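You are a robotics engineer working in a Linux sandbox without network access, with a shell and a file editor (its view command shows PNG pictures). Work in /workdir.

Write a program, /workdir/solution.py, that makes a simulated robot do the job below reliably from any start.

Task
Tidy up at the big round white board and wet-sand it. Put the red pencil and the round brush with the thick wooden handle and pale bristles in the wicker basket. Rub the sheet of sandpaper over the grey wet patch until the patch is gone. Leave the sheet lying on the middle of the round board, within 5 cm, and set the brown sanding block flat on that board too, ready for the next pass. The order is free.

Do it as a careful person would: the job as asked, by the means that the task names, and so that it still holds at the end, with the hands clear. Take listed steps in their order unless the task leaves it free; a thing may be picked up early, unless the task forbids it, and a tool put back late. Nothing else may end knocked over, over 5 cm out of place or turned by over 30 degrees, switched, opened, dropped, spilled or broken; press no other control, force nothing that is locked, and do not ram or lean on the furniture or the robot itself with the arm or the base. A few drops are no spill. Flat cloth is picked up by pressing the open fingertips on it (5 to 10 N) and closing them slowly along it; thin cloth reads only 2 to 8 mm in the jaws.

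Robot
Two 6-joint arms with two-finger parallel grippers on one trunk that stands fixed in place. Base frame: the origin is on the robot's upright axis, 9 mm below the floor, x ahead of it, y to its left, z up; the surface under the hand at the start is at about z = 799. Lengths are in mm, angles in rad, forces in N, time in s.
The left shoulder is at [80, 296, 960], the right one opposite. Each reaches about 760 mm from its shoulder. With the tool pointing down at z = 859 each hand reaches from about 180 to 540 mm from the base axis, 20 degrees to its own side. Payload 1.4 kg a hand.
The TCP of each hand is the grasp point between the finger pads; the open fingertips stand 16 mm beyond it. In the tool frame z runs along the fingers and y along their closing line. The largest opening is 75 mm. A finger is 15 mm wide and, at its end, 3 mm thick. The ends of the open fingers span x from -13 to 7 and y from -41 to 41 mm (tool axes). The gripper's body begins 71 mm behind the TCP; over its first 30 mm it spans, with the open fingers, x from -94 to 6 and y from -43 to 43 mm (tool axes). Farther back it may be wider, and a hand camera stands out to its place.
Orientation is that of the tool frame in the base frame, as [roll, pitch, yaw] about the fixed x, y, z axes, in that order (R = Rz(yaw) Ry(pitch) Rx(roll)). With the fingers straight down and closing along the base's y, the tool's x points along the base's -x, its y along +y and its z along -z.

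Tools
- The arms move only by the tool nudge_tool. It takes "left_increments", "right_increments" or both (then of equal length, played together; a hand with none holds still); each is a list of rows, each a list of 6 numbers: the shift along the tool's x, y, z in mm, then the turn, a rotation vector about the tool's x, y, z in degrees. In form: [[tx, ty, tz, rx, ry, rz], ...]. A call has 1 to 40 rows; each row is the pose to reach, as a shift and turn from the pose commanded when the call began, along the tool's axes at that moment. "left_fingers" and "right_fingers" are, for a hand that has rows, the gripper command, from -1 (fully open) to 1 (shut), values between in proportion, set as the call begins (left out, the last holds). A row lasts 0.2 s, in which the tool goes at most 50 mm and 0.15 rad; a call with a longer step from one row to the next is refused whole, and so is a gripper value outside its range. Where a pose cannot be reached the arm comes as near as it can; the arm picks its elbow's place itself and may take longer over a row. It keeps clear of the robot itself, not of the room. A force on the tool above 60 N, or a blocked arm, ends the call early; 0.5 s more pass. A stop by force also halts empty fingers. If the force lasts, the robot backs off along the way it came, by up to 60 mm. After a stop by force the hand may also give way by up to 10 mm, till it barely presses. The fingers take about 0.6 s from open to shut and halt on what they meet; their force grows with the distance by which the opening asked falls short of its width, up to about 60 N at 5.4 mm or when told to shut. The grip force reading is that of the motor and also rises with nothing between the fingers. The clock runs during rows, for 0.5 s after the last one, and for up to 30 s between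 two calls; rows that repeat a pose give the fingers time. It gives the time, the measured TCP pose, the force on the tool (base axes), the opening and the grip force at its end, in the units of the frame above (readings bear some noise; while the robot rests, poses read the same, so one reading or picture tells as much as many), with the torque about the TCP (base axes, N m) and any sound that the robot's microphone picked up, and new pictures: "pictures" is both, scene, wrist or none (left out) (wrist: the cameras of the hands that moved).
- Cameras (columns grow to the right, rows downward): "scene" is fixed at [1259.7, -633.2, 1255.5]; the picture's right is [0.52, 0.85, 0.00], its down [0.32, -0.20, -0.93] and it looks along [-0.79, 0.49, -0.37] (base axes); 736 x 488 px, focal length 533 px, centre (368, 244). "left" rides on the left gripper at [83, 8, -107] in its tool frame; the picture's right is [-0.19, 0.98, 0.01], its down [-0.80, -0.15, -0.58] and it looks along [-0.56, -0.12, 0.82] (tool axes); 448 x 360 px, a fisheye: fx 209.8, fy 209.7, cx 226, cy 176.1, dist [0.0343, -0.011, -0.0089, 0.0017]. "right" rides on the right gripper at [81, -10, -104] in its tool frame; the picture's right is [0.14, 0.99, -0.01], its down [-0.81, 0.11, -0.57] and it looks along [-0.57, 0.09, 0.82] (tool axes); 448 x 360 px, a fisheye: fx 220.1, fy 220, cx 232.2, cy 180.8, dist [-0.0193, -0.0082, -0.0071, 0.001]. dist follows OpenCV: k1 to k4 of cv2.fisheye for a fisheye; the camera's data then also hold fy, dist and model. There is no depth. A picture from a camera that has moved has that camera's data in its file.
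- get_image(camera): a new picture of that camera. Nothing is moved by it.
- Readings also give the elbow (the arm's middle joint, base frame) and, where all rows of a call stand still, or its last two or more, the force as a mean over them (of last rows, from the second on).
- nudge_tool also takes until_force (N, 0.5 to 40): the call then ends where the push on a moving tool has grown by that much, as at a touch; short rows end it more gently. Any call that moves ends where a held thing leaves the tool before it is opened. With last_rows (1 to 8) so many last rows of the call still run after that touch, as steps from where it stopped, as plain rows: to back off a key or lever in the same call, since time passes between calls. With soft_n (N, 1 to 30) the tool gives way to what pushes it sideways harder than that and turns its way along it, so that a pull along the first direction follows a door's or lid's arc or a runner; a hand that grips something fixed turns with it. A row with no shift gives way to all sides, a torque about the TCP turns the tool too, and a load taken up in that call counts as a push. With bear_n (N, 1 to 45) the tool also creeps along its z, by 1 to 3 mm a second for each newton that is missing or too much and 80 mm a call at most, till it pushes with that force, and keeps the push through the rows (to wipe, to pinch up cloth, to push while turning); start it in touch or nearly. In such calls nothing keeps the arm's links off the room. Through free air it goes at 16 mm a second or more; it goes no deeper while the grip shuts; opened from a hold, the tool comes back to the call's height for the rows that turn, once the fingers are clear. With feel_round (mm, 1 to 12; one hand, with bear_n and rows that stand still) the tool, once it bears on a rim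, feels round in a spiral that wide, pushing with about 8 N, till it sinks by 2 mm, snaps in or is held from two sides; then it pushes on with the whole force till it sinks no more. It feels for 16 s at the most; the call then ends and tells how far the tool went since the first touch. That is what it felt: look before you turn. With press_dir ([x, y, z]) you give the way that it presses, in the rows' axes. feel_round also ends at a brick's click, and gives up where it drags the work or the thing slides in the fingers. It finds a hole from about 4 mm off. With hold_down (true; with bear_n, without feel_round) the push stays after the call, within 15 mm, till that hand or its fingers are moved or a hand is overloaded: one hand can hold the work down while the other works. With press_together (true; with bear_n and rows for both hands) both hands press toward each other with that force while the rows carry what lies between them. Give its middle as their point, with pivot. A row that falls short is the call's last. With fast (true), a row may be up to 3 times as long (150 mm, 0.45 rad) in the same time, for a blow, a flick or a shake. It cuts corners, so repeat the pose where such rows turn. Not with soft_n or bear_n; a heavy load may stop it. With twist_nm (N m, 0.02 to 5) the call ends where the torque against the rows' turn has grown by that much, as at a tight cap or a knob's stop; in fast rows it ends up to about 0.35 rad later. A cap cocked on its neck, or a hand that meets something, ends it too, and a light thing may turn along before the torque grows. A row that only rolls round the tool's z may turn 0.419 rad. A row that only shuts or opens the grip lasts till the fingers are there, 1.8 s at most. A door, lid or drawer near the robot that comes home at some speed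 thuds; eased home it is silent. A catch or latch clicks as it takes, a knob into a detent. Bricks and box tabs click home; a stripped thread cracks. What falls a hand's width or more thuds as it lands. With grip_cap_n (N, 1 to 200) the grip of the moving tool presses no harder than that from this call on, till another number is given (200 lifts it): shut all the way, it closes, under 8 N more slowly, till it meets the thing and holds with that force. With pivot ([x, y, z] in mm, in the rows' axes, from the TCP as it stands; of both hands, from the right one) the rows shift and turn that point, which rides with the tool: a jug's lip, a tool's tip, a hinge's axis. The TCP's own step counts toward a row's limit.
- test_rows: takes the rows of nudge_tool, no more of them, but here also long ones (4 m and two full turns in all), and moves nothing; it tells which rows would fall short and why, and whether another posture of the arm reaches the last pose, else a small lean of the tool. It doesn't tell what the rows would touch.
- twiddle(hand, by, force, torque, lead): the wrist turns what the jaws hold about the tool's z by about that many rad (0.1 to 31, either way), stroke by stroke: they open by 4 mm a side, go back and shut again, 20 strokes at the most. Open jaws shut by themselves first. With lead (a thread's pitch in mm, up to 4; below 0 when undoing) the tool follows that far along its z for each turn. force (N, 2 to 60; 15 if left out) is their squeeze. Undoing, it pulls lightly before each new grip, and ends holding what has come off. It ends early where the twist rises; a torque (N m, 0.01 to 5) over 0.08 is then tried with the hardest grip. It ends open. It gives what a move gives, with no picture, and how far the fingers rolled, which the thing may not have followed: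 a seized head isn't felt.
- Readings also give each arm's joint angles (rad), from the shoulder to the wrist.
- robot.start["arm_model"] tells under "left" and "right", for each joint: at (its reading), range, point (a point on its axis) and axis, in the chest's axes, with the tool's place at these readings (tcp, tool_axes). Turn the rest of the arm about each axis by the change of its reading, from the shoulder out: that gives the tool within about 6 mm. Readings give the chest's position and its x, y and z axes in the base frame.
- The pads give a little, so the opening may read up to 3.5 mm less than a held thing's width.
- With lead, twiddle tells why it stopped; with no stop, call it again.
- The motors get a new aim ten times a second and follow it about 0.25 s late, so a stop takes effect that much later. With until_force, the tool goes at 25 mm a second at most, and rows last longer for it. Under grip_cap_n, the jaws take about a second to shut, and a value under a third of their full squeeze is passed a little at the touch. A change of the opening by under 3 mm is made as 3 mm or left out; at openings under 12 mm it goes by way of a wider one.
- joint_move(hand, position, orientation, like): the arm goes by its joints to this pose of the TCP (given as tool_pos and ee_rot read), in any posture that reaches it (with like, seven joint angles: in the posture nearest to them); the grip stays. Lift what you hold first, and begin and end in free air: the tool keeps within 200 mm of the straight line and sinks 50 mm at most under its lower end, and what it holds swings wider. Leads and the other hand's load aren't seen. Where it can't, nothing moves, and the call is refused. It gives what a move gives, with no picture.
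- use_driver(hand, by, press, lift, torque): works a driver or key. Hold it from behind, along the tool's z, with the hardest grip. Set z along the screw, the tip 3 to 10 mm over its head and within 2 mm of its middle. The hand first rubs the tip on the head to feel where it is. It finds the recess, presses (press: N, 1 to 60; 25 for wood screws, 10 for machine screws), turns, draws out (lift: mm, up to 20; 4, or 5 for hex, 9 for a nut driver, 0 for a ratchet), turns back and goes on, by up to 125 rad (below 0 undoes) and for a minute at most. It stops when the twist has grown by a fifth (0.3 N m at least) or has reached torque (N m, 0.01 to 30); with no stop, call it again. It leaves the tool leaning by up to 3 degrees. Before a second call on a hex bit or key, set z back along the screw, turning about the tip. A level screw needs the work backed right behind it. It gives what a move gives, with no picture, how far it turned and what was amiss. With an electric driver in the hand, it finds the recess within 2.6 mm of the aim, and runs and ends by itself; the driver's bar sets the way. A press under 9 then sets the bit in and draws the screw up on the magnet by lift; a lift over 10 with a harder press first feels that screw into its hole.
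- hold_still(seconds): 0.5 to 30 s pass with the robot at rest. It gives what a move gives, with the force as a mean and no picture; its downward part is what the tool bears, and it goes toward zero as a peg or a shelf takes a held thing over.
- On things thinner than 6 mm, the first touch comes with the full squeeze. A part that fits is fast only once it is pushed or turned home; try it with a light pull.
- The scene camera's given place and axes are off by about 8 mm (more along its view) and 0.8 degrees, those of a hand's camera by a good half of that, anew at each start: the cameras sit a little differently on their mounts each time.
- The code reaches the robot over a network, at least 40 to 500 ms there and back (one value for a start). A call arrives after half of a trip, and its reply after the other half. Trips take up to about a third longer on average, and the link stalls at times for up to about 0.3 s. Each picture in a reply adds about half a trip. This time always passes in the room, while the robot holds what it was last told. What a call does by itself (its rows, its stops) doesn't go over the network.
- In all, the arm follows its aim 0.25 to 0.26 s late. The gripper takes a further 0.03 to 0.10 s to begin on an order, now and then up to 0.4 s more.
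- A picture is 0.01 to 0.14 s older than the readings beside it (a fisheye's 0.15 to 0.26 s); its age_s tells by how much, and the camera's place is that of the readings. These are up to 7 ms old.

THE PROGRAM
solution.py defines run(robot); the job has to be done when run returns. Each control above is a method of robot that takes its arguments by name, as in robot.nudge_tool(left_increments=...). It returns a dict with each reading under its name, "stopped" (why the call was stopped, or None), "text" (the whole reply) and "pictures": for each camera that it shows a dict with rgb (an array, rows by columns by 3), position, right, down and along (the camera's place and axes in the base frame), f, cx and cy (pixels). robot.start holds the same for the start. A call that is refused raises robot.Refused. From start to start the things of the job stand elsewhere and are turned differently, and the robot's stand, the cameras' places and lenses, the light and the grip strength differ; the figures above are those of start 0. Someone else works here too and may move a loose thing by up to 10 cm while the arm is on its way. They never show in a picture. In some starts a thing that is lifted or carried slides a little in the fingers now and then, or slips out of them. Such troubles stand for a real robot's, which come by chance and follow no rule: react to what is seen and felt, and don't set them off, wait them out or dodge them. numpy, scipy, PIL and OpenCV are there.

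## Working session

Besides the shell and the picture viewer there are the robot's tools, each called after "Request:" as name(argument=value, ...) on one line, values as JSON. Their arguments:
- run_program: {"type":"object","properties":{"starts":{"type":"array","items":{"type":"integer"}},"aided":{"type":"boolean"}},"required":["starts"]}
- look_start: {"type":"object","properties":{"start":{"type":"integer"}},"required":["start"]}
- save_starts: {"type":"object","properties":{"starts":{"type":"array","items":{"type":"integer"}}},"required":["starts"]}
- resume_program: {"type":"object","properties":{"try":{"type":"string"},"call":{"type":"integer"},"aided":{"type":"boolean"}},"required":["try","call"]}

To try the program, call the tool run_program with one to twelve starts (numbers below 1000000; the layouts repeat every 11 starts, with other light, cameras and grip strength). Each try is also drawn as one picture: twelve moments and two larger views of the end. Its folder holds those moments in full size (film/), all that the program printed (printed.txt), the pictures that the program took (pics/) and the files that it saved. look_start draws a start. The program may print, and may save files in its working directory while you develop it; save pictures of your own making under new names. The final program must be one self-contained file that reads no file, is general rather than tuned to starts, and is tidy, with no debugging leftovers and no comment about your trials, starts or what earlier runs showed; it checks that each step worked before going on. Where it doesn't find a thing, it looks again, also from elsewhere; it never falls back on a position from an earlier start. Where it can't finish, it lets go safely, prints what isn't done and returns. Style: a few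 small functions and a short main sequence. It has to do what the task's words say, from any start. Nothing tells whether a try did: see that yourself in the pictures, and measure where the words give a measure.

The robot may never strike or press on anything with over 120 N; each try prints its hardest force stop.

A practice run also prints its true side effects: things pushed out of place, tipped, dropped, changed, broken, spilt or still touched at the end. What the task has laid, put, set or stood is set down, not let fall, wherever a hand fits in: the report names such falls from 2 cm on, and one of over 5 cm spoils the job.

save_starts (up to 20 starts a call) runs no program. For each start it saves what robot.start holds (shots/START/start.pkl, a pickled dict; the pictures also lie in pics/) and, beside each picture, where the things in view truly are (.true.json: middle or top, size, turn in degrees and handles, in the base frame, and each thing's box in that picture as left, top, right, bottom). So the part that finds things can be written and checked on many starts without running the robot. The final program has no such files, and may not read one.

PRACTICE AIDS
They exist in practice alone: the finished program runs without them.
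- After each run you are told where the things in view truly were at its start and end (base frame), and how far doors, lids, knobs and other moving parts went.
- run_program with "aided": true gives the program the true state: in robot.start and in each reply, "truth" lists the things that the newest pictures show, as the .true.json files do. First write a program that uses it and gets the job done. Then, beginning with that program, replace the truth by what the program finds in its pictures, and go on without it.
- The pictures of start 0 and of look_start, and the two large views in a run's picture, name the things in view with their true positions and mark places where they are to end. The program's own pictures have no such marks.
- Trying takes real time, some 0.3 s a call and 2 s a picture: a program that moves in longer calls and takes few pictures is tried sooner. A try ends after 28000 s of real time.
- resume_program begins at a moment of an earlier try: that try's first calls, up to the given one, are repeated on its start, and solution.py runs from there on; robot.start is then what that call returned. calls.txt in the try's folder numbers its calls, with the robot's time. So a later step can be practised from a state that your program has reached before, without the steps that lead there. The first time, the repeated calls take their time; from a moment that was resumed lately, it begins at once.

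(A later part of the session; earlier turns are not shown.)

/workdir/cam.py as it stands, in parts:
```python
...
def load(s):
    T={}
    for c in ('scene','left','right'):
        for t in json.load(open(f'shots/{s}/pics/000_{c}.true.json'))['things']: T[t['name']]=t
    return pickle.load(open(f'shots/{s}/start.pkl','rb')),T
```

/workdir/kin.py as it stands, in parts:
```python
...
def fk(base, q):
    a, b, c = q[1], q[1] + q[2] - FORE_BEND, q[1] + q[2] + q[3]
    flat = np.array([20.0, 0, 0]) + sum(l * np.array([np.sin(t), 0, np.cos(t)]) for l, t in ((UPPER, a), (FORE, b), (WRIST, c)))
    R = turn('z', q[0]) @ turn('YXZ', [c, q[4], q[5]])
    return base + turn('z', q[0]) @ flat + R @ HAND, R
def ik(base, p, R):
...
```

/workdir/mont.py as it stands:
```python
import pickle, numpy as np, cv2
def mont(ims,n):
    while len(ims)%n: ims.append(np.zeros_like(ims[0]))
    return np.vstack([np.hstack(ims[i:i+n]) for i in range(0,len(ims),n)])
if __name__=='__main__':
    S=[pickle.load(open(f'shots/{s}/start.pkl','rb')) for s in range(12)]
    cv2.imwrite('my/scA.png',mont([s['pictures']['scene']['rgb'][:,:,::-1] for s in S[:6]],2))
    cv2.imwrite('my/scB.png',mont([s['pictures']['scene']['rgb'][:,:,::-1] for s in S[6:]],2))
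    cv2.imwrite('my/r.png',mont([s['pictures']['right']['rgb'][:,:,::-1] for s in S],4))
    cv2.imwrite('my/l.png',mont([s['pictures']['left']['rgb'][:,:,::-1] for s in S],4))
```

View /workdir/my/a.png

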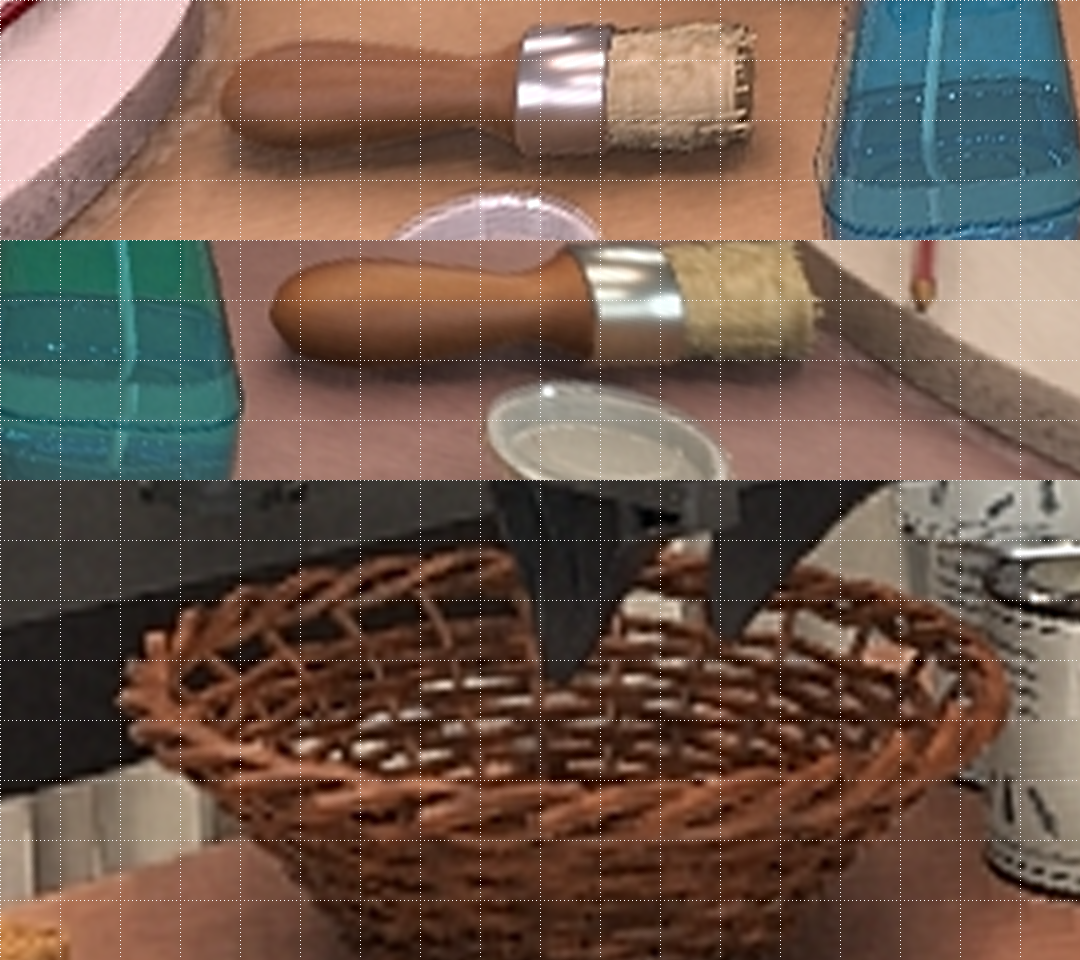

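```bash
cd /workdir && python3 - <<'E'
import pickle
from kin import *
np.set_printoptions(precision=2,suppress=True,linewidth=200)
B=np.array([60,-300,960.]); X=[];Y=[]
for d in ('004_start4','005_start4'):
  for r in pickle.load(open(f'runs/{d}/log.pkl','rb')):
    p=np.array(r['right_tool_pos']);R=turn('xyz',r['right_ee_rot']); q=ik(B,p,R); qc=ik(B,r['cp'],r['cR'])
    tau=[]
    for i in range(6):
        p2,R2=fk(B,q+np.eye(6)[i]*1e-4); tau.append((p2-p)@r['right_contact_force']/1e-1+Rot.from_matrix(R2@R.T).as_rotvec()@r['right_ft_torque']/1e-4)
    X.append(q-qc);Y.append(tau)
X,Y=np.array(X),np.array(Y)
for i in range(6): print(i,np.polyfit(X[:,i],Y[:,i],1),np.corrcoef(X[:,i],Y[:,i])[0,1])
E
mkdir -p src && cat > src/a_arm.py <<'E'
"""Tidy up at the round board and wet-sand it.

The hand cameras do all the finding; the fingertips and the board's rim calibrate them.
Lengths are in mm, angles in rad and forces in N. A pose is a position and a rotation matrix.
"""
from collections import namedtuple

import cv2
import numpy as np
from scipy import ndimage
from scipy.optimize import least_squares
from scipy.spatial.transform import Rotation

UP = np.array([0.0, 0.0, 1.0])
TABLE_GUESS = 799.0
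BOARD_RADIUS, BOARD_HEIGHT = 228.5, 25.0
BASKET_WALL = np.array([[78.0, 5.0], [135.0, 82.0]])  # radius and height of its foot and rim

# The things to carry. hold: where to grip, from the middle along the length; tips: height of
# the fingertips over the support; gap: opening before the grip; jaws: openings that mean "held";
# roll: largest lean about the length, in degrees; slide: how far the hold may be shifted.
Item = namedtuple("Item", "length width height hold tips gap jaws roll slide")
ITEMS = {
    "pencil": Item(172, 8, 8, hold=0, tips=0, gap=36, jaws=(3, 12), roll=0, slide=20),
    "brush": Item(178, 38, 38, hold=-16, tips=0, gap=58, jaws=(17, 45), roll=30, slide=0),
    "block": Item(110, 62, 30, hold=0, tips=6, gap=75, jaws=(52, 69), roll=10, slide=20),
}


class Trouble(Exception):
    """A step did not work."""


# ---------------------------------------------------------------- arms

UPPER_ARM, FOREARM, FOREARM_KINK, WRIST = 264.0, 252.3, 0.2401, 73.9
WRIST_TO_TCP = np.array([44.0, 0.0, 166.4])
JOINT_LOW = np.array([-2.5, -1.5, 0.52, -1.52, -1.5, -2.04])
JOINT_HIGH = np.array([2.5, 2.0, 3.0, 1.52, 1.5, 2.04])
STIFFNESS = np.array([80.0, 80.0, 80.0, 10.0, 10.0, 10.0]) * 1000  # N mm / rad
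FINGERTIPS = np.array([[5.6, -39.0, 16.0], [5.6, 39.0, 16.0]])  # the corners that a camera sees


def turn(axes, *angles):
    angles = np.stack(np.broadcast_arrays(*angles), -1)
    matrices = Rotation.from_euler(axes, angles.reshape(-1, len(axes))).as_matrix()
    return matrices.reshape(angles.shape[:-1] + (3, 3))


def heading(yaw):
    return np.stack([np.cos(yaw), np.sin(yaw), np.zeros_like(yaw)], -1)


def apart(a, b):
    """Level distance."""
    return np.linalg.norm((a - b)[..., :2], axis=-1)


def downward(yaw, pitch=0.0, roll=0.0):
    """Fingers down, closing across yaw, their tips pitched toward it, then rolled about it."""
    return turn("ZXY", yaw, roll, np.pi - pitch)


def forward(base, q):
    q = np.moveaxis(q, -1, 0)
    slopes = q[1], q[1] + q[2] - FOREARM_KINK, q[1] + q[2] + q[3]
    links = list(zip((UPPER_ARM, FOREARM, WRIST), slopes))
    out = 20 + sum(length * np.sin(slope) for length, slope in links)
    up = sum(length * np.cos(slope) for length, slope in links)
    R = turn("Z", q[0]) @ turn("YXZ", slopes[2], q[4], q[5])
    return base + heading(q[0]) * out[..., None] + UP * up[..., None] + R @ WRIST_TO_TCP, R


def inverse(base, p, R):
    x, y, z = np.moveaxis(p - R @ WRIST_TO_TCP - base, -1, 0)
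    swing = np.arctan2(y, x)
    M = turn("Z", -swing) @ R
    slope = np.arctan2(M[..., 0, 2], M[..., 2, 2]) % (2 * np.pi)
    out, up = np.hypot(x, y) - 20 - WRIST * np.sin(slope), z - WRIST * np.cos(slope)
    cosine = (out ** 2 + up ** 2 - UPPER_ARM ** 2 - FOREARM ** 2) / (2 * UPPER_ARM * FOREARM)
    bend = np.arccos(np.clip(cosine, -1, 1))
    shoulder = np.arctan2(out, up) - np.arctan2(np.sin(bend), UPPER_ARM / FOREARM + np.cos(bend))
    elbow = bend + FOREARM_KINK
    return np.stack([swing, shoulder, elbow, slope - shoulder - elbow,
                     -np.arcsin(M[..., 1, 2]), np.arctan2(M[..., 1, 0], M[..., 1, 1])], -1)


def leeway(q):
    return np.minimum(q - JOINT_LOW, JOINT_HIGH - q).min(-1)


class Arm:
    """One arm. Its true joint angles are taken to be the read ones plus self.offset."""

    def __init__(self, robot, side):
        self.robot, self.side, self.reply = robot, side, robot.start
        x, y, _ = robot.start["arm_model"][side]["point"][0]
        self.base = np.array([x, y, 0.0]) + robot.start["chest position"]
        self.command = self.read()
        self.offset = self.usual_offset = np.zeros(6)
        self.lens_shift = np.zeros(3)
        self.load = np.zeros((0, 4))  # balls round what it holds, in the tool frame

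    def read(self):
        R = turn("xyz", *self.reply[self.side + "_ee_rot"])
        return inverse(self.base, np.array(self.reply[self.side + "_tool_pos"]), R)

    def pose(self):
        return forward(self.base, self.read() + self.offset)

    def opening(self):
        return self.reply[self.side + "_width"]

    def bearing(self, p):
        return np.arctan2(p[1] - self.base[1], p[0] - self.base[0])

    def exact(self, p, R):
        return inverse(self.base, p, R) - self.offset

    def joints(self, p, R, margin=0.0):
        """Angles for a pose; the fingers lean outward as far as is needed to reach it."""
        bearing = self.bearing(p)
        q = self.exact(p, turn("ZYZ", bearing, -np.arange(0, 1.2, 0.01), -bearing) @ R)
        within = leeway(q * [1, 1, 1, 1, 1, 0]) > margin
        if not within.any():
            raise Trouble("out of reach")
        return q[within.argmax()]

    def pushing(self, q, force):
        """The command with which the soft joints, standing at q, exert this force."""
        levers = (forward(self.base, q + 1e-4 * np.eye(6))[0] - forward(self.base, q)[0]) / 1e-4
        return q + levers @ force / STIFFNESS

    def follow(self, path, pace=35.0, gap=None, rest=0):
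        """Pass through these joint angles at pace mm a row at the most, then rest some rows."""
        rows = [self.command]
        for q in np.clip(path, JOINT_LOW, JOINT_HIGH):
            p, R = forward(self.base, np.linspace(rows[-1], q, 9))
            shift = np.linalg.norm(np.diff(p, axis=0), axis=1).max()
            angle = Rotation.from_matrix(R[1:] @ R[:-1].transpose(0, 2, 1)).magnitude().max()
            count = int(8 * max(shift / pace, angle / 0.12)) + 1
            rows += list(np.linspace(rows[-1], q, count + 1)[1:])
        rows = rows[1:] + rows[-1:] * rest
        for first in range(0, len(rows), 40):
            self.send(np.array(rows[first:first + 40]), gap)

    def send(self, rows, gap):
        (p0, R0), (p, R) = forward(self.base, self.command), forward(self.base, rows)
        steps = np.c_[(p - p0) @ R0, Rotation.from_matrix(R0.T @ R).as_rotvec(degrees=True)]
        order = {self.side + "_increments": steps.tolist()}
        if gap is not None:
            order[self.side + "_fingers"] = float(np.clip(1 - gap / 37.5, -1, 1))
        self.reply = self.robot.nudge_tool(**order)
        self.command = rows[-1]
        if self.reply["stopped"] or "out of reach" in self.reply["text"]:
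            self.command = self.read()
            raise Trouble(self.reply["stopped"] or "the arm fell short")

    def grip(self, gap):
        self.follow([self.command], gap=gap, rest=4)

    def sink(self, p, R, give=5.0):
        """Go on down toward p in small steps, steering over it, till the hand is there or
        trails its command by give mm more than in free air. Tells how far over p it is."""
        aim = forward(self.base, self.command + self.offset)[0]
        free_lag = np.inf
        for _ in range(40):
            here = self.pose()[0]
            lag = here[2] - aim[2]
            free_lag = min(free_lag + 0.5, lag)
            if lag > free_lag + give or here[2] < p[2] + 2:
                break
            if lag < free_lag + 3:
                aim[:2] += np.clip(0.6 * (p - here)[:2], -5, 5)
            aim[2] -= 6
            self.follow([self.joints(aim, R)])
        return here[2] - p[2]

    def settle(self, p, R, within=2.0):
        """Go to a pose nearby and steer out the level error that the joints' friction leaves."""
        aim = p.copy()
        for _ in range(4):
            self.follow([self.joints(aim, R)], pace=15)
            if apart(p, self.pose()[0]) < within:
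                break
            aim[:2] += np.clip(0.8 * (p - self.pose()[0])[:2], -8, 8)


E
cat > src/b_view.py <<'E'
# ---------------------------------------------------------------- hand cameras

class View:
    """A picture of a hand camera, with the means to go between its pixels and the room."""

    def __init__(self, arm, picture):
        self.base, self.q, self.opening = arm.base, arm.read(), arm.opening()
        self.rgb = picture["rgb"].astype(np.float32)
        self.focal = np.array([picture["f"], picture["fy"]])
        self.middle = np.array([picture["cx"], picture["cy"]])
        self.bulge = np.r_[picture["dist"][::-1], 1.0]
        p, R = forward(self.base, self.q)
        self.lens = (picture["position"] - p) @ R + arm.lens_shift
        self.mount = R.T @ np.array([picture["right"], picture["down"], picture["along"]]).T
        self.place(arm.offset)
        self.clear = self.unhidden()

    def place(self, offset):
        self.p, self.R = forward(self.base, self.q + offset)
        self.eye = self.p + self.R @ self.lens

    def tool_pixels(self, points):
        ray = (points - self.lens) @ self.mount
        across = np.hypot(ray[..., 0], ray[..., 1]) + 1e-9
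        angle = np.minimum(np.arctan2(across, ray[..., 2]), 1.4)
        scale = angle * np.polyval(self.bulge, angle ** 2) / across
        return ray[..., :2] * scale[..., None] * self.focal + self.middle

    def pixels(self, points):
        return self.tool_pixels((points - self.p) @ self.R)

    def unhidden(self):
        """1 where the picture shows the room, 0 on the hand and outside the lens's circle."""
        rows, columns = np.indices(self.rgb.shape[:2])
        rim = np.hypot(columns - self.middle[0], rows - self.middle[1])
        clear = (rim < 0.48 * self.rgb.shape[1]).astype(np.uint8)
        finger = np.array([[7, 0, 16], [7, 3, 16], [-13, 0, 16], [7, 0, -60], [7, 28, -50],
                           [7, 28, -62], [-92, 0, -55], [-92, 15, -55]]) + [0, self.opening / 2, 0]
        body = np.array([[x, y, z] for x in (-94, 6) for y in (-50, 0, 50) for z in (-58, -150)])
        for part in (finger, finger * [1, -1, 1], body):
            cv2.fillConvexPoly(clear, cv2.convexHull(self.tool_pixels(part).astype(np.int32)), 0)
        return cv2.erode(clear, np.ones((7, 7), np.uint8)).astype(np.float32)


def sample(image, pixels):
    pixels = pixels.astype(np.float32)
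    return cv2.remap(image, pixels[..., 0], pixels[..., 1], cv2.INTER_LINEAR)


def blur(image, sigma):
    return cv2.GaussianBlur(image, (0, 0), sigma)


def level_grid(centre, half, cell):
    """Points of a level square; x grows along its rows and y down its columns."""
    x, y = np.meshgrid(*[np.arange(-(half // cell), half // cell + 1) * cell] * 2)
    return centre + np.stack([x, y, np.zeros_like(x)], -1)


def lens_error(views):
    """How far the lens sits from its given place, by where the open fingertips show."""
    view, brightest = views[0], blur(np.max([v.rgb.max(2) for v in views], 0), 0.8)
    seen = []
    for tip in FINGERTIPS:
        points = level_grid(tip, 16, 0.5)
        shade = sample(brightest, view.tool_pixels(points))
        blobs, _ = ndimage.label(shade < np.percentile(shade, [1, 70]).mean())
        finger = points[blobs == blobs.flat[shade.argmin()]]
        seen.append(finger[np.argsort(-finger[:, 0])[:12]].mean(0))
    scale = apart(*FINGERTIPS) / apart(*seen)
    error = FINGERTIPS.mean(0) + scale * (view.lens - np.mean(seen, 0)) - view.lens
    return error if np.linalg.norm(error) < 22 else np.zeros(3)


def paleness(view):
    return blur(np.log(view.rgb[..., 1] + view.rgb[..., 2] + 16), 0.8)


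def rough_board(views):
    """The middle of the disc that stands out palest from what is round it."""
    points = level_grid(views[0].base * [1, 1, 0] + UP * (TABLE_GUESS + BOARD_HEIGHT), 1100, 8)
    radius = apart(level_grid(UP, 310, 8), UP) - BOARD_RADIUS
    pixels = [view.pixels(points) for view in views]
    weights = [sample(view.clear, at) for view, at in zip(views, pixels)]
    total = sum(w * sample(paleness(v), at) for v, at, w in zip(views, pixels, weights))
    seen, means, cover = (sum(weights) > 0.5).astype(np.float32), [], 1.0
    mosaic = total / np.maximum(sum(weights), 0.5) * seen
    for band in (radius < -20, (radius > 20) & (radius < 80)):
        kernel = band / band.sum()
        share = cv2.filter2D(seen, -1, kernel)
        means.append(cv2.filter2D(mosaic, -1, kernel) / np.maximum(share, 0.01))
        cover = np.minimum(cover, share)
    score = (2 * means[0] - means[1]) * (cover > 0.6) * (apart(points, views[0].base) < 800)
    return points.reshape(-1, 3)[score.argmax()]


def rim_marks(view, board, reach):
    """Points of the board's rim, their outward normals in the picture, and the pixels within
    reach along these at which the picture darkens most."""
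    out = heading(np.linspace(0, 2 * np.pi, 120, endpoint=False))
    points = board + BOARD_RADIUS * out
    at = view.pixels(points)
    normal = (view.pixels(points + np.cross(UP, out)) - at) @ [[0, 1], [-1, 0]]
    normal /= np.linalg.norm(normal, axis=1, keepdims=True) + 1e-9
    line = at[:, None] + normal[:, None] * np.arange(-reach - 1, reach + 1.1, 0.25)[:, None]
    shade = sample(paleness(view), line)
    fall = (shade[:, :-8] - shade[:, 8:]) * sample(view.clear, line)[:, 4:-4]
    fall *= np.exp(2 * (shade[:, :-8] - shade.max(1, keepdims=True)))
    good = (fall.max(1) > 0.06) & (sample(view.clear, at[None])[0] > 0.9)
    return points[good], normal[good], line[np.arange(len(line)), fall.argmax(1) + 4][good]


def fit_rim(views, board, offset, doubt, reaches):
    """The joint offsets and the board's middle with which the rim lands where the views show it.
    doubt: how far off each joint, the TCP and the board may be."""
    base, q = views[0].base, np.array([view.q for view in views])
    tcp = forward(base, q + offset)[0]

    def misfit(change):
        errors = []
        for view, (points, normal, edge) in zip(views, marks):
            view.place(offset + change[:6])
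            error = ((view.pixels(points - found + board + change[6:]) - edge) * normal).sum(1)
            errors.append(0.7 * np.arctan(error * 4 / reach))
        drift = (forward(base, q + offset + change[:6])[0] - tcp).ravel()
        return np.concatenate([*errors, change[:6] / doubt[0], drift / doubt[1],
                               change[6:] / doubt[2]])

    change = np.zeros(9)
    for reach in reaches:
        found = board + change[6:]
        for view in views:
            view.place(offset + change[:6])
        marks = [rim_marks(view, found, reach) for view in views]
        change = least_squares(misfit, change, x_scale=[0.01] * 6 + [3] * 3, max_nfev=12).x
    for view in views:
        view.place(offset + change[:6])
    return offset + change[:6], board + change[6:]


E
cat > src/d_plan.py <<'E'
# ---------------------------------------------------------------- planning

def hand_balls(gap):
    """Balls (x, y, z, radius in the tool frame) that cover the hand but for its fingertips."""
    finger = np.array([[-3, 3, -15, 9], [-28, 2, -22, 7], [-3, 8, -35, 10], [-5, 14, -54, 14],
                       [-45, 8, -52, 13], [-82, 4, -58, 12]]) + [0, gap / 2, 0, 0]
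    half = np.r_[finger, [[-8, 29, -85, 16], [-44, 29, -85, 16], [-80, 29, -85, 16]]]
    camera_and_wrist = [[90, 0, -114, 27], [35, 0, -120, 10], [-44, 0, -125, 34], [-44, 0, -170, 58]]
    return np.r_[half, half * [1, -1, 1, 1], camera_and_wrist]


def item_balls(item, centre, axis):
    spread = np.linspace(-1, 1, 7)[:, None] * (item.length - item.width) / 2
    return np.c_[centre + spread * axis, np.full(7, item.width / 2)]


def to_segment(points, a, b):
    share = np.clip((points - a) @ (b - a) / ((b - a) @ (b - a)), 0, 1)
    return np.linalg.norm(points - a - share[..., None] * (b - a), axis=-1)


def clearance(bench, p, R, balls, but=None):
    """For each pose, the least gap between the balls and the known things."""
    points = p[..., None, :] + balls[:, :3] @ np.swapaxes(R, -1, -2)
    height = points[..., 2] - bench.table()

    def to_cylinder(centre, radius, top):
        return np.maximum(apart(points, centre) - radius, height - top)

    gaps = [height, to_cylinder(bench.board, BOARD_RADIUS, BOARD_HEIGHT)]
    for name, spot in bench.spots.items():
        if name == "basket":
            gaps.append(to_segment(np.stack([apart(points, spot.p), height], -1), *BASKET_WALL) - 8)
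        elif name == "bottle":
            gaps.append(to_cylinder(spot.p, 45, 190))
        elif name in ITEMS and name != but:
            half = heading(spot.yaw) * (ITEMS[name].length - ITEMS[name].width) / 2
            gaps.append(to_segment(points, spot.p - half, spot.p + half) - ITEMS[name].width / 2)
    return (np.min(gaps, 0) - balls[:, 3]).min(-1)


def awkwardness(bench, arm, p, R, name, gap):
    """Cost of poses: lean, nearness to other things and to the joints' ends."""
    room = clearance(bench, p, R, hand_balls(gap), but=name)
    spare = leeway(arm.exact(p, R))
    cost = (np.arccos(np.clip(-R[..., 2, 2], -1, 1)) / 0.35) ** 2
    cost += (np.maximum(18 - room, 0) / 8) ** 2 + (np.maximum(0.3 - spare, 0) / 0.15) ** 2
    return np.where((spare > 0.08) & (room > -15), cost, np.inf)


def choices(*ranges):
    return [values.ravel() for values in np.meshgrid(*ranges, indexing="ij")]


def plan_release(bench, arm, name, pitch, centre):
    """Cost and hand pose for setting down a thing held at this pitch, with its middle at centre
    in the tool frame: the block on a free part of the board, the others in the basket."""
    yaws = np.radians(np.arange(0, 360, 15))
    if name == "block":
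        yaw, around, out = choices(yaws, yaws, [135, 150, 165])
        R = downward(yaw, pitch)
        goal = bench.board + heading(around) * out[:, None] + UP * ITEMS[name].height / 2
        cost = block_crowding(bench, goal, yaw)
    else:
        yaw, roll, short = choices(yaws, np.radians(np.arange(-40, 41, 10)), [0, 15, 30])
        R = downward(yaw, pitch, roll)
        basket = bench.spots["basket"].p
        goal = basket - heading(arm.bearing(basket)) * short[:, None]
        goal[:, 2] = bench.table() + 24 + ITEMS[name].height / 2
        cost = (short / 20) ** 2
    p = goal - R @ centre
    cost = cost + awkwardness(bench, arm, p, R, name, ITEMS[name].gap - 10)
    return cost.min(), p[cost.argmin()], R[cost.argmin()]


def block_crowding(bench, goal, yaw):
    """Cost of places for the block: nearness to the rim, the sheet, the middle and the patch."""
    item = ITEMS["block"]
    outline = np.c_[(*choices([-0.5, 0, 0.5], [-0.5, 0, 0.5], [0]),)] * [item.length, item.width, 0]
    outline = goal[:, None] + outline @ turn("Z", -yaw)
    from_middle = apart(outline, bench.board)
    room = np.minimum(BOARD_RADIUS - from_middle, from_middle - 85)
    for name, radius in (("sheet", 90), ("patch", 120)):
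        if name in bench.spots:
            room = np.minimum(room, apart(outline, bench.spots[name].p) - radius)
    room = room.min(1)
    return np.where(room > 5, (np.maximum(35 - room, 0) / 10) ** 2, np.inf)


Grasp = namedtuple("Grasp", "cost arm p R")


def plan_grasp(bench, arm, name, like=None):
    """The handiest grasp from which the thing can also be set down; near to like, if given."""
    item, spot = ITEMS[name], bench.spots[name]
    flip, pitch, roll, slide = choices([0, np.pi], np.radians(np.arange(-20, 41, 5)),
                                       np.radians(np.arange(-item.roll, item.roll + 1, 5)),
                                       sorted({-item.slide, 0, item.slide}))
    R = downward(spot.yaw + flip, pitch, roll)
    hold = spot.p + heading(spot.yaw) * (item.hold + slide)[:, None]
    tips = np.c_[(*choices([-10, 7], np.array([-0.5, 0.5]) * np.mean(item.jaws), [16]),)]
    lowest = (R[:, 2] @ tips.T).min(1)
    p = hold + R[..., 2] * ((item.tips - item.height / 2 - lowest) / R[:, 2, 2])[:, None]
    cost = awkwardness(bench, arm, p, R, name, item.gap)
    cost += (slide / 30) ** 2 + (np.degrees(roll) / (item.roll + 1)) ** 2
    if like is not None:
        cost += (Rotation.from_matrix(like.T @ R).magnitude() / 0.15).clip(0, 2) ** 2
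    total = np.full(len(cost), np.inf)
    for i in np.argsort(cost)[:40]:
        if cost[i] < total.min():
            total[i] = cost[i] + plan_release(bench, arm, name, pitch[i], (spot.p - p[i]) @ R[i])[0]
    return Grasp(total.min(), arm, p[total.argmin()], R[total.argmin()])


def travel(bench, arm, p, R, gap=None, pace=35.0):
    """Go to a pose in the air, rising on the way as far as is needed to pass over things."""
    here, attitude = forward(arm.base, arm.command + arm.offset)
    tips = [[-3, side * arm.opening() / 2, 8, 10] for side in (-1, 1)]
    balls = np.r_[hand_balls(max(arm.opening(), gap or 0)), tips, arm.load]
    for level in np.arange(min(here[2], p[2]), max(here[2], p[2], bench.table() + 220) + 15, 15):
        ends = [arm.joints(np.r_[at[:2], max(at[2], level)], turned)
                for at, turned in ((here, attitude), (p, R))]
        if clearance(bench, *forward(arm.base, np.linspace(*ends, 30) + arm.offset), balls).min() > 25:
            break
    arm.follow([*ends, arm.joints(p, R)], pace, gap, rest=1)


E
cat > t4.py <<'E'
exec(''.join(open(f'src/{f}.py').read() for f in ('a_arm','b_view','d_plan')))
from cam import load
import time
np.set_printoptions(precision=0,suppress=True,linewidth=200)
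Spot=namedtuple('Spot','p yaw')
N={'pencil':'pencil','brush':'round wax brush','block':'sanding block','basket':'wicker basket','bottle':'spray bottle'}
class B:
    def table(s): return s.board[2]-25
class Rb: pass
for s in range(11):
    st,T=load(s); rb=Rb(); rb.start=st; b=B(); t=T['round board']; b.board=np.array([*t['centre'][:2],t['foot_top_z'][1]])
    b.spots={k:Spot(np.array(T[v]['centre']),np.radians(T[v]['yaw'])) for k,v in N.items() if v in T}
    o=f'{s} '; t0=time.time()
    for n in ITEMS:
        for side in ('right','left'):
            a=Arm(rb,side); g=plan_grasp(b,a,n)
            if np.isfinite(g.cost):
                y,r,p=Rotation.from_matrix(g.R@turn('Y',-np.pi)).as_euler('ZXY')
                c,P,R=plan_release(b,a,n,-p,(b.spots[n].p-g.p)@g.R)
                o+=f'| {n[:3]} {side[0]} {g.cost:.0f}({c:.0f}) p{-p*57.3:.0f} r{r*57.3:.0f} cl{clearance(b,g.p,g.R,hand_balls(ITEMS[n].gap),n):.0f}/{clearance(b,P,R,hand_balls(ITEMS[n].gap-10),n):.0f} '
        del b.spots[n]
    print(o,'%.1fs'%(time.time()-t0))
E
python3 t4.py
```

```text
0 [70.31 -0.05] 0.9866344730280855
1 [52.3 -0.8] 0.7612720939820155
2 [70.69 -0.24] 0.7948635587269746
3 [14.32 -0.  ] 0.4926506194381595
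4 [11.73  0.01] 0.9899440329712605
5 [10.58 -0.02] 0.9779817431518475
0 | pen r 2(1) p10 r0 cl23/19 | bru r 33(19) p40 r-10 cl-7/-7 | bru l 8(0) p-0 r15 cl-2/42 | blo r 2(1) p15 r5 cl15/32  0.4s
1 | pen r 2(0) p10 r0 cl23/21 | bru r 1(0) p10 r0 cl14/33 | blo r 2(0) p5 r10 cl15/34  0.1s
2 | pen r 2(1) p10 r0 cl23/17 | bru r 7(3) p20 r-25 cl14/10 | bru l 4(1) p-15 r-20 cl11/21 | blo r 0(0) p-0 r0 cl14/28  0.4s
3 | pen r 0(0) p-0 r0 cl22/31 | bru r 3(2) p20 r-10 cl13/12 | bru l 4(1) p15 r15 cl7/15 | blo r 0(0) p-0 r0 cl18/28  0.4s
4 | pen r 0(0) p-0 r0 cl22/26 | bru r 2(1) p15 r-15 cl18/15 | bru l 2(1) p-15 r-15 cl17/20 | blo r 1(0) p5 r5 cl16/31  0.4s
5 | pen r 0(0) p5 r0 cl23/35 | bru r 9(5) p30 r-10 cl13/14 | bru l 19(1) p20 r30 cl-10/14 | blo r 3(0) p10 r10 cl11/34 | blo l 16(12) p40 r5 cl16/30  0.3s
6 | pen r 1(1) p5 r0 cl23/27 | bru r 7(4) p-5 r25 cl12/6 | bru l 12(0) p5 r30 cl-4/29 | blo r 1(0) p5 r5 cl15/31  0.5s
7 | pen r 0(0) p5 r0 cl22/35 | bru r 5(2) p20 r-25 cl13/12 | bru l 1(0) p-0 r-15 cl16/18 | blo r 2(0) p10 r10 cl15/34 | blo l 11(8) p30 r5 cl17/31  0.4s
8 | pen r 0(0) p-0 r0 cl22/31 | bru r 0(0) p-0 r0 cl22/16 | blo r 1(0) p5 r5 cl15/31  0.1s
9 | pen r 4(3) p15 r0 cl24/10 | bru r 19(5) p35 r-30 cl-4/18 | bru l 2(0) p5 r20 cl15/27 | blo r 2(0) p10 r5 cl13/32 | blo l 13(12) p25 r0 cl16/29  0.4s
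10 | pen r 0(0) p-0 r0 cl22/26 | bru r 3(1) p15 r0 cl13/11 | bru l 6(0) p-0 r25 cl7/19 | blo r 0(0) p-0 r0 cl19/28  0.4s
```

```bash
cd /workdir && python3 - <<'E'
s=open('src/a_arm.py').read()
a=s.index('# The things to carry.'); b=s.index('class Trouble')
s=s[:a]+'''# The things to carry. holds: where they may be gripped, from the middle along the length; tips:
# height of the fingertips over the support; gap: opening before the grip; jaws: openings that
# mean "held"; roll: largest lean of the hand about the length, in degrees.
Item = namedtuple("Item", "length width height holds tips gap jaws roll")
ITEMS = {
    "pencil": Item(172, 8, 8, holds=(-20, 0, 20), tips=0, gap=36, jaws=(3, 12), roll=0),
    "brush": Item(178, 38, 38, holds=(-45, -14, 24), tips=0, gap=64, jaws=(17, 45), roll=30),
    "block": Item(110, 62, 30, holds=(-20, 0, 20), tips=6, gap=75, jaws=(52, 69), roll=10),
}


'''+s[b:]
s=s.replace("def send(self, rows, gap):","def send(self, rows, gap=None, **order):").replace('''order = {self.side + "_increments": steps.tolist()}''','''order[self.side + "_increments"] = steps.tolist()''')
s=s.replace('''    def grip(self, gap):''','''    def snap(self):
        self.send(self.command[None], pictures="wrist")
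        return View(self, self.reply["pictures"][self.side])

    def grip(self, gap):''')
open('src/a_arm.py','w').write(s)
s=open('src/d_plan.py').read()
s=s.replace("sorted({-item.slide, 0, item.slide}))","item.holds)").replace("(item.hold + slide)[:, None]","slide[:, None]").replace("(slide / 30) ** 2","(slide / 22) ** 2")
s=s.replace('''Grasp = namedtuple("Grasp", "cost arm p R")''','''Grasp = namedtuple("Grasp", "cost p R pitch")''').replace("return Grasp(total.min(), arm, p[total.argmin()], R[total.argmin()])","best = total.argmin()\n    return Grasp(total[best], p[best], R[best], pitch[best])")
open('src/d_plan.py','w').write(s)
E
cat > src/c_find.py <<'E'
Spot = namedtuple("Spot", "p yaw")
E
cat > src/e_steps.py <<'E'
# ---------------------------------------------------------------- looking round

class Bench:
    """The two arms and what is known of the things before them."""

    def __init__(self, robot):
        self.right, self.left = self.arms = Arm(robot, "right"), Arm(robot, "left")
        self.board = None  # the middle of its top
        self.spots = {}

    def table(self):
        return self.board[2] - BOARD_HEIGHT


def aloft(arm, bearing, out, pitch):
    """Joint angles that hold the hand high over everything on the table."""
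    p = arm.base * [1, 1, 0] + heading(bearing) * out + UP * (TABLE_GUESS + 250)
    return arm.joints(p, downward(bearing, pitch))


def rise(arm, height=TABLE_GUESS + 230):
    """Lift the hand straight up, drawing it in where the arm is too short for that."""
    p, R = forward(arm.base, arm.command + arm.offset)
    inward = -heading(arm.bearing(p)) * (apart(p, arm.base) > 480) * 0.5
    lifts = np.linspace(0, max(height - p[2], 0), 7)[1:]
    arm.follow([arm.joints(p + UP * lift + inward * max(lift - 60, 0), R) for lift in lifts])


def park(arm):
    resting = aloft(arm, np.sign(arm.base[1]) * 0.5, 260, 0.2)
    if abs(arm.command - resting).max() > 0.2:
        rise(arm)
        arm.follow([resting])


def sweep(arm):
    """Pictures from high up of all of the table that the arm can reach."""
    stops = [(45, 400, 25), (15, 280, 10)]
    if arm.side == "right":
        stops = [(-55, 400, 25), (-30, 280, 10), (-10, 420, 25), (15, 280, 10), (30, 440, 25),
                 (55, 300, 12)]
    rise(arm)
    for inward, out, pitch in stops:
        bearing = -np.sign(arm.base[1]) * np.radians(inward)
        arm.follow([aloft(arm, bearing, out, np.radians(pitch))], gap=None if len(arm.load) else 75)
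        yield arm.snap()


def survey(bench):
    """Find the board, calibrate both arms on it and take stock of the things."""
    views = {}
    for arm in (bench.left, bench.right):
        views[arm] = list(sweep(arm))
        park(bench.left)
        arm.lens_shift = lens_error(views[arm])
        for view in views[arm]:
            view.lens = view.lens + arm.lens_shift
    bench.board = rough_board(views[bench.right])
    for arm, board_doubt in ((bench.right, 100), (bench.left, 0.1)):
        arm.offset, bench.board = fit_rim(views[arm], bench.board, arm.offset,
                                          (0.04, 10, board_doubt), (30, 20, 12, 8, 5))
        arm.usual_offset = arm.offset
    take_stock(bench, views[bench.right] + views[bench.left])


def look(bench, arm):
    """A new picture, placed by the board's rim."""
    view = arm.snap()
    arm.offset, _ = fit_rim([view], bench.board, arm.usual_offset, (0.01, 3, 0.1), (12, 6, 4))
    return view


# ---------------------------------------------------------------- carrying

def holding(arm, name):
    return ITEMS[name].jaws[0] < arm.opening() < ITEMS[name].jaws[1]


def home_in(bench, arm, name):
    """Come down over the thing, looking and planning anew, till it lies where the hand aims."""
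    item, grasp, near = ITEMS[name], plan_grasp(bench, arm, name), False
    for _ in range(8):
        if not np.isfinite(grasp.cost):
            raise Trouble(f"no way to grasp the {name}")
        if near:
            arm.settle(grasp.p + UP * (item.height - item.tips + 20), grasp.R)
        else:
            travel(bench, arm, grasp.p + UP * 70 - grasp.R[:, 2] * 60, grasp.R, gap=item.gap)
        before, aimed = bench.spots[name], grasp
        refind(bench, look(bench, arm), name)
        grasp = plan_grasp(bench, arm, name, like=aimed.R)
        moved = apart(before.p, bench.spots[name].p)
        turned = Rotation.from_matrix(aimed.R.T @ grasp.R).magnitude()
        if near and moved < 10 and turned < 0.2 and np.isfinite(grasp.cost):
            return grasp
        near = moved < 30 and turned < 0.4
    raise Trouble(f"could not line up with the {name}")


def pick(bench, arm, name):
    """Take the thing. Tells the hand's pitch against it and its middle in the tool frame."""
    item, grasp = ITEMS[name], home_in(bench, arm, name)
    arm.settle(grasp.p + UP * (item.height - item.tips + 8), grasp.R)
    below = 0 if item.tips else 20
    if arm.sink(grasp.p - UP * below, grasp.R) - below > 14:
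        raise Trouble(f"the fingers did not get down beside the {name}")
    look(bench, arm)
    arm.grip(0)
    p, R = arm.pose()
    spot = bench.spots.pop(name)
    centre = (spot.p - p) @ R * [1, 0, 1]
    arm.load = item_balls(item, centre, heading(spot.yaw) @ R)
    arm.follow([arm.joints(grasp.p + UP * 45, grasp.R)], pace=12)
    if not holding(arm, name):
        raise Trouble(f"the {name} is not in the fingers")
    return grasp.pitch, centre


def set_down(bench, arm, name, pitch, centre):
    """Carry the thing to its place, lower it till it rests there and let go."""
    guide = "sheet" if name == "block" else "basket"
    for _ in range(4):
        cost, p, R = plan_release(bench, arm, name, pitch, centre)
        travel(bench, arm, p + UP * (50 if name == "block" else 105), R, pace=25)
        before = bench.spots[guide]
        refind(bench, look(bench, arm), guide)
        if apart(before.p, bench.spots[guide].p) < 12:
            break
    arm.follow([arm.joints(p + UP * lift, R) for lift in (45, 25)], pace=12)
    arm.sink(p - UP * 35, R, give=7)
    if not holding(arm, name):
        raise Trouble(f"the {name} slipped out of the fingers")
    let_go(arm)


def let_go(arm):
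    arm.follow([arm.pushing(arm.read(), -UP)], pace=10)
    arm.grip(arm.opening() + 16)
    arm.load = np.zeros((0, 4))
    p, R = forward(arm.base, arm.command + arm.offset)
    arm.follow([arm.joints(p + UP * 40, R)], pace=10)
    rise(arm, p[2] + 120)


def carry(bench, name):
    arm = min(bench.arms, key=lambda arm: plan_grasp(bench, arm, name).cost + 3 * (arm is bench.left))
    park(bench.left if arm is bench.right else bench.right)
    set_down(bench, arm, name, *pick(bench, arm, name))
    look(bench, arm)


# ---------------------------------------------------------------- sanding

PRESS, DRAG = 5.5, 2.5


def press_on_sheet(bench, arm):
    """Set the shut fingertips on the middle of the sheet."""
    for height in (130, 50):
        p = bench.spots["sheet"].p
        R = forward(arm.base, arm.joints(p, downward(arm.bearing(p)), 0.15) + arm.offset)[1]
        travel(bench, arm, p + UP * height, R, gap=0)
        refind(bench, look(bench, arm), "sheet")
    p = bench.spots["sheet"].p
    arm.settle(p + UP * 30, R)
    arm.sink(p - UP * 10, R)


def drag(arm, corners):
    """Slide the pressed fingertips along these corners, making up for the joints' give."""
    at, path = arm.pose()[0], []
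    for corner in corners:
        to = np.r_[corner[:2], at[2]]
        force = DRAG * (to - at) / max(apart(to, at), 1) - PRESS * UP
        for p in np.linspace(at, to, int(apart(to, at) / 15) + 2):
            path.append(arm.pushing(arm.joints(p, downward(arm.bearing(p)), 0.12), force))
        at = to
    arm.follow(path + [arm.pushing(arm.joints(at, downward(arm.bearing(at)), 0.12), -PRESS * UP)], pace=18)


def strokes(centre, radius, yaw):
    """Corners of close back-and-forth strokes that cover a disc."""
    corners = []
    for i, across in enumerate(np.arange(4 - radius, radius, 8)):
        half = np.sqrt(radius ** 2 - across ** 2) * (-1) ** i
        corners += [[-half, across, 0], [half, across, 0]]
    return centre + corners @ turn("Z", -yaw)


def sand(bench):
    arm = bench.right
    park(bench.left)
    press_on_sheet(bench, arm)
    patch = bench.spots["patch"].p
    drag(arm, [*strokes(patch, 42, arm.bearing(patch) + np.pi / 2), bench.board])
    look(bench, arm)
    rise(arm, bench.board[2] + 100)
    arm.follow([aloft(arm, arm.bearing(bench.board), 330, 0.25)])
    refind(bench, look(bench, arm), "sheet")
    del bench.spots["patch"]


def run(robot):
    bench = Bench(robot)
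    survey(bench)
    carry(bench, "pencil")
    carry(bench, "brush")
    sand(bench)
    carry(bench, "block")
    rise(bench.right)
    bench.right.follow([aloft(bench.right, bench.right.bearing(bench.board) + .3, 330, 0.25)])
    look(bench, bench.right)
E
cat > src/z_dev.py <<'E'


# ======== development hooks
import pickle, sys, time, traceback
np.set_printoptions(precision=1, suppress=True, linewidth=200)
_OUT = open('out.txt', 'w'); _LOG = []; _TR = {}; _B = []
def say(*a): print(*a, file=_OUT, flush=True)
def _who(n=2): return '/'.join(f.name for f in traceback.extract_stack()[:-n] if f.filename.endswith('solution.py') and f.name[0] != '_' and f.name not in ('run', 'follow', '<lambda>'))
_send = Arm.send
def _send2(s, rows, gap=None, **o):
    try: _send(s, rows, gap, **o)
    finally:
        r = s.reply
        for t in r.get('truth', []) or []: _TR[t['name']] = dict(t, t=r['t'])
        p, R = forward(s.base, s.read()); c, C = forward(s.base, rows[-1])
        extra = [x for x in r['text'].split('\n') if not x.startswith(('left_', 'right_', 'chest', 't:')) and 'allow a turn' not in x and 'pic' not in x]
        say(' ', s.side[0], _who(), 't%.0f' % r['t'], s.pose()[0], 'e', p - c, 'F', r[s.side + '_contact_force'], 'w', s.opening(), extra or '')
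Arm.send = _send2
_snap = Arm.snap
def _snap2(s):
    v = _snap(s); v.n = len(_LOG)
    _LOG.append(dict(reply=s.reply, side=s.side, tag=_who(), TR=dict(_TR), view=v, usual=s.usual_offset, spots={k: tuple(x) for k, x in _B[0].spots.items()}))
    return v
Arm.snap = _snap2
_init = Bench.__init__
def _init2(s, robot):
    _init(s, robot); _B.append(s)
    for t in robot.start.get('truth', []) or []: _TR[t['name']] = dict(t, t=0)
Bench.__init__ = _init2
def _wrap(name, show):
    f = globals()[name]
    def _g(*a, **k):
        try: r = f(*a, **k)
        except Trouble as e:
            say('#', name, 'TROUBLE', e); raise
        say('#', name, show(r, *a)); return r
    globals()[name] = _g
_wrap('fit_rim', lambda r, v, b, o, *a: f'v{v[0].n} {np.degrees(r[0])} {r[1]} shift {v[0].p - forward(v[0].base, v[0].q + o)[0]}')
_wrap('lens_error', lambda r, *a: r)
_wrap('rough_board', lambda r, *a: r)
_wrap('home_in', lambda r, b, a, n: f'{n} {a.side} cost {r.cost:.1f} {r.p} zaxis {r.R[:, 2] * 57} pitch {r.pitch * 57.3:.0f}')
_run = run
def run(robot):
    t0 = time.process_time()
    try: _run(robot)
    finally:
        for l in _LOG:
            v = l.pop('view'); l['pose'] = (v.p, v.R, v.lens); l['board'] = _B[0].board
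        say('# cpu', time.process_time() - t0)
        pickle.dump(dict(start={k: v for k, v in robot.start.items() if k != 'pictures'}, views=_LOG), open('log.pkl', 'wb'))
E
cat > src/y_aided.py <<'E'
_N={'pencil':'pencil','brush':'round wax brush','block':'sanding block','basket':'wicker basket','bottle':'spray bottle','sheet':'220-grit sandpaper'}
def refind(bench, view, name):
    t=_TR.get(_N[name])
    if t: bench.spots[name]=Spot(np.array(t['centre']),np.radians(t.get('yaw',0))); say('# truth',name,t['centre'],t.get('yaw'),t.get('tilt'))
def take_stock(bench, views):
    for n in _N: refind(bench,None,n)
    b=_TR['round board']; say('# true board',b['centre'],b['foot_top_z'])
    bench.spots['patch']=Spot(np.array([*b['centre'][:2],b['foot_top_z'][1]])+turn('Z',np.radians(b['yaw']-95))@[-83,105,0],0)
E
cat > build.sh <<'E'
#!/bin/bash
# build.sh [dev|aided|final]
cd /workdir; cat src/[a-e]_*.py > solution.py
[ "$1" = aided ] && cat src/y_aided.py >> solution.py
[ "$1" != final ] && cat src/z_dev.py >> solution.py
python3 -m py_compile solution.py; wc -l solution.py
E
chmod +x build.sh; bash build.sh aided
```

```text
731 solution.py
```

Request:
run_program(starts=[2], aided=true)

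```text
start 2: the program crashed; ended at 41 s after 28 calls; force stops 0; side effects: none; picture: runs/007_start2/film.png
truly, at the start (base frame, mm): pencil middle [537.0, -139.0, 824.0], turned -161.0 degrees; wicker basket middle [406.0, 170.0, 841.0], turned 103.0 degrees; round wax brush middle [604.0, 22.0, 814.0], turned 84.0 degrees; 220-grit sandpaper middle [433.0, -354.0, 821.0], its own corners [[500.0, -416.0, 820.0], [481.0, -277.0, 820.0], [367.0, -292.0, 820.0], [386.0, -431.0, 820.0]], 100% lying open; round board middle [543.0, -313.0, 807.0], turned 94.0 degrees; sanding block middle [366.0, -49.0, 810.0], turned 177.0 degrees; wood primer tin lid middle [473.0, 367.0, 895.0], turned 52.0 degrees; wood primer tin middle [473.0, 367.0, 844.0], turned 52.0 degrees; wax tin middle [410.0, 397.0, 927.0], turned 86.0 degrees; wax tin lid middle [410.0, 397.0, 960.0], turned 86.0 degrees; top coat tin lid middle [386.0, 431.0, 895.0], turned 74.0 degrees; top coat tin middle [386.0, 431.0, 844.0], turned 74.0 degrees; teal paint jar lid middle [540.0, 461.0, 851.0], turned 130.0 degrees; teal paint jar middle [540.0, 461.0, 825.0], turned 130.0 degrees; spray bottle middle [681.0, 173.0, 871.0], turned 94.0 degrees; dryer heat switch middle [468.0, -589.0, 815.0], slid to 14.0 (shut 0.0, open 14.0)
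truly, at the end (base frame, mm): pencil middle [537.0, -139.0, 824.0], turned -161.0 degrees; wicker basket middle [406.0, 170.0, 841.0], turned 103.0 degrees; round wax brush middle [604.0, 22.0, 814.0], turned 84.0 degrees; 220-grit sandpaper middle [433.0, -354.0, 821.0], its own corners [[500.0, -416.0, 820.0], [481.0, -277.0, 820.0], [367.0, -292.0, 820.0], [386.0, -431.0, 820.0]], 100% lying open; round board middle [543.0, -313.0, 807.0], turned 94.0 degrees; sanding block middle [366.0, -49.0, 810.0], turned 177.0 degrees; wax tin lid middle [410.0, 397.0, 960.0], turned 86.0 degrees; wax tin middle [410.0, 397.0, 927.0], turned 86.0 degrees; top coat tin lid middle [386.0, 431.0, 895.0], turned 74.0 degrees; top coat tin middle [386.0, 431.0, 844.0], turned 74.0 degrees; wood primer tin lid middle [473.0, 367.0, 895.0], turned 52.0 degrees; portion cup lid middle [719.0, 35.0, 828.0], turned 94.0 degrees; portion cup middle [719.0, 35.0, 811.0], turned 94.0 degrees; dark wax jar lid middle [471.0, 534.0, 863.0], turned -96.0 degrees; wood primer tin middle [473.0, 367.0, 844.0], turned 52.0 degrees; dark wax jar middle [471.0, 534.0, 831.0], turned -96.0 degrees
truly, parts that move: dryer heat switch slides from 0 (shut) to 14 (open) mm: 14 at the start, 14 to 14 on the way, 14 at the end; dryer speed switch slides from 0 (shut) to 14 (open) mm: 0 at the start, 0 to 0 on the way, 0 at the end; spray trigger turns from 0 (shut) to 18 (open) degrees: -0 at the start, -0 to -0 on the way, -0 at the end
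Traceback (most recent call last):
  File "solution.py", line 726, in run
    try: _run(robot)
         ~~~~^^^^^^^
  File "solution.py", line 667, in run
    carry(bench, "pencil")
    ~~~~~^^^^^^^^^^^^^^^^^
  File "solution.py", line 609, in carry
    set_down(bench, arm, name, *pick(bench, arm, name))
                                ~~~~^^^^^^^^^^^^^^^^^^
  File "solution.py", line 567, in pick
    raise Trouble(f"the fingers did not get down beside the {name}")
<run_path>.Trouble: the fingers did not get down beside the pencil
```

```bash
cd /workdir && d=$(ls -d runs/* | tail -1); grep -v 'survey' $d/out.txt | sed 's/  */ /g; s/carry.//' | cut -c1-170; grep -c . $d/calls.txt; cat > dev.py <<'E'
import glob,pickle,sys,time
exec(''.join(open(f).read() for f in sorted(glob.glob('/workdir/src/[a-e]_*.py'))))
from mont import mont
np.set_printoptions(precision=1,suppress=True,linewidth=200)
class Rb: pass
N={'pencil':'pencil','brush':'round wax brush','block':'sanding block','basket':'wicker basket','bottle':'spray bottle','sheet':'220-grit sandpaper'}
def rundir(k): return glob.glob('/workdir/runs/%03d_*'%int(k))[0]
def loadrun(k,placed=True):
    L=pickle.load(open(rundir(k)+'/log.pkl','rb')); rb=Rb(); rb.start=L['start']; V=[]
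    for i,l in enumerate(L['views']):
        a=Arm(rb,l['side']); a.reply=l['reply']; pic=l['reply']['pictures'][l['side']]
        p,R=forward(a.base,a.read()); a.lens_shift=l['pose'][2]-(pic['position']-p)@R
        v=View(a,pic)
        if placed: v.p,v.R=l['pose'][:2]; v.eye=v.p+v.R@v.lens
        v.l=l; v.n=i; v.tag=l['tag']; v.side=l['side']; v.arm=a; V.append(v)
    return V
def rimpic(v,board=None):
    im=v.rgb[:,:,::-1].astype('uint8').copy(); board=v.l['board'] if board is None else board
    for u in v.pixels(board+BOARD_RADIUS*heading(np.linspace(0,6.28,80))): cv2.circle(im,tuple(int(round(x)) for x in u),1,(0,255,0),-1)
    im[cv2.Canny((v.clear*255).astype('uint8'),50,100)>0]=(255,100,0)
    cv2.putText(im,f"{v.n} {v.tag[-26:-5]}",(3,14),0,.5,(0,255,0),1); return im
E
python3 -c "
from dev import *
V=loadrun(7); cv2.imwrite('my/a.png',cv2.resize(mont([rimpic(v) for v in V[:10]],5),None,fx=.75,fy=.75,interpolation=cv2.INTER_AREA))"
```

```text
# lens_error [1. 1.8 2.9]
# lens_error [-8.9 -1.4 9.2]
# rough_board [ 516. -315.9 824. ]
# fit_rim v2 [-0.6 0.3 -2. -1.2 -0.6 2.8] [ 555.6 -312.3 818.6] shift [ 6.4 -9.1 9.8]
# fit_rim v0 [ 2.3 1.7 -1.8 2.2 1.8 1.3] [ 555.6 -312.3 818.6] shift [ 7.4 9.6 -3.7]
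# truth pencil [537.0, -139.0, 824.0] -161.0 0
# truth brush [604.0, 22.0, 814.0] 84.0 1
# truth block [366.0, -49.0, 810.0] 177.0 0
# truth basket [406.0, 170.0, 841.0] 103.0 0
# truth bottle [681.0, 173.0, 871.0] 94.0 0
# truth sheet [433.0, -354.0, 821.0] None None
# true board [543.0, -313.0, 807.0] [795.0, 820.0]
 r pick/home_in/travel t34 [ 523. -143.7 968.3] e [-1.9 -0.6 2.3] F [-5.8, -1.8, -2.5] w 35.9 
 r pick/home_in/look/snap t35 [ 523. -143.7 968.3] e [-1.9 -0.6 2.3] F [-5.6, -1.0, -2.2] w 35.9 
# fit_rim v8 [-0.6 0.4 -2.1 -1.4 -1. 2.7] [ 555.6 -312.3 818.6] shift [ 0.7 1.2 -0.4]
# truth pencil [537.0, -139.0, 824.0] -161.0 0
 r pick/home_in/settle t37 [ 535.3 -138.3 870.9] e [0.4 1.4 5.7] F [1.4, 1.4, 1.5] w 35.9 
 r pick/home_in/look/snap t38 [ 535.3 -138.4 870.3] e [0.4 1.3 5.1] F [0.8, 0.9, 0.7] w 35.9 
# fit_rim v9 [-0.5 0.4 -2. -1.2 -0.8 2.8] [ 555.6 -312.3 818.6] shift [-0.5 0.6 -0.7]
# truth pencil [537.0, -139.0, 824.0] -161.0 0
# home_in pencil right cost 1.5 [ 534.8 -139.7 837. ] zaxis [ 9.4 3.2 -56.1] pitch 10
 r pick/settle t38 [ 536.3 -138.4 858.8] e [1.6 1.4 5.7] F [7.2, 3.8, 2.2] w 35.9 
 r pick/settle t39 [ 532.9 -139. 852.4] e [-0.7 1.9 -0.5] F [5.9, 2.3, -0.1] w 35.9 
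 r pick/settle t40 [ 533. -140.3 852.1] e [-2.3 1.1 -0.8] F [-3.4, -0.9, -0.2] w 35.9 
 r pick/sink t41 [ 536.6 -139.3 851.7] e [0.3 1.8 4.6] F [1.5, 0.9, 1.9] w 35.9 
# cpu 0.999499346
28
```

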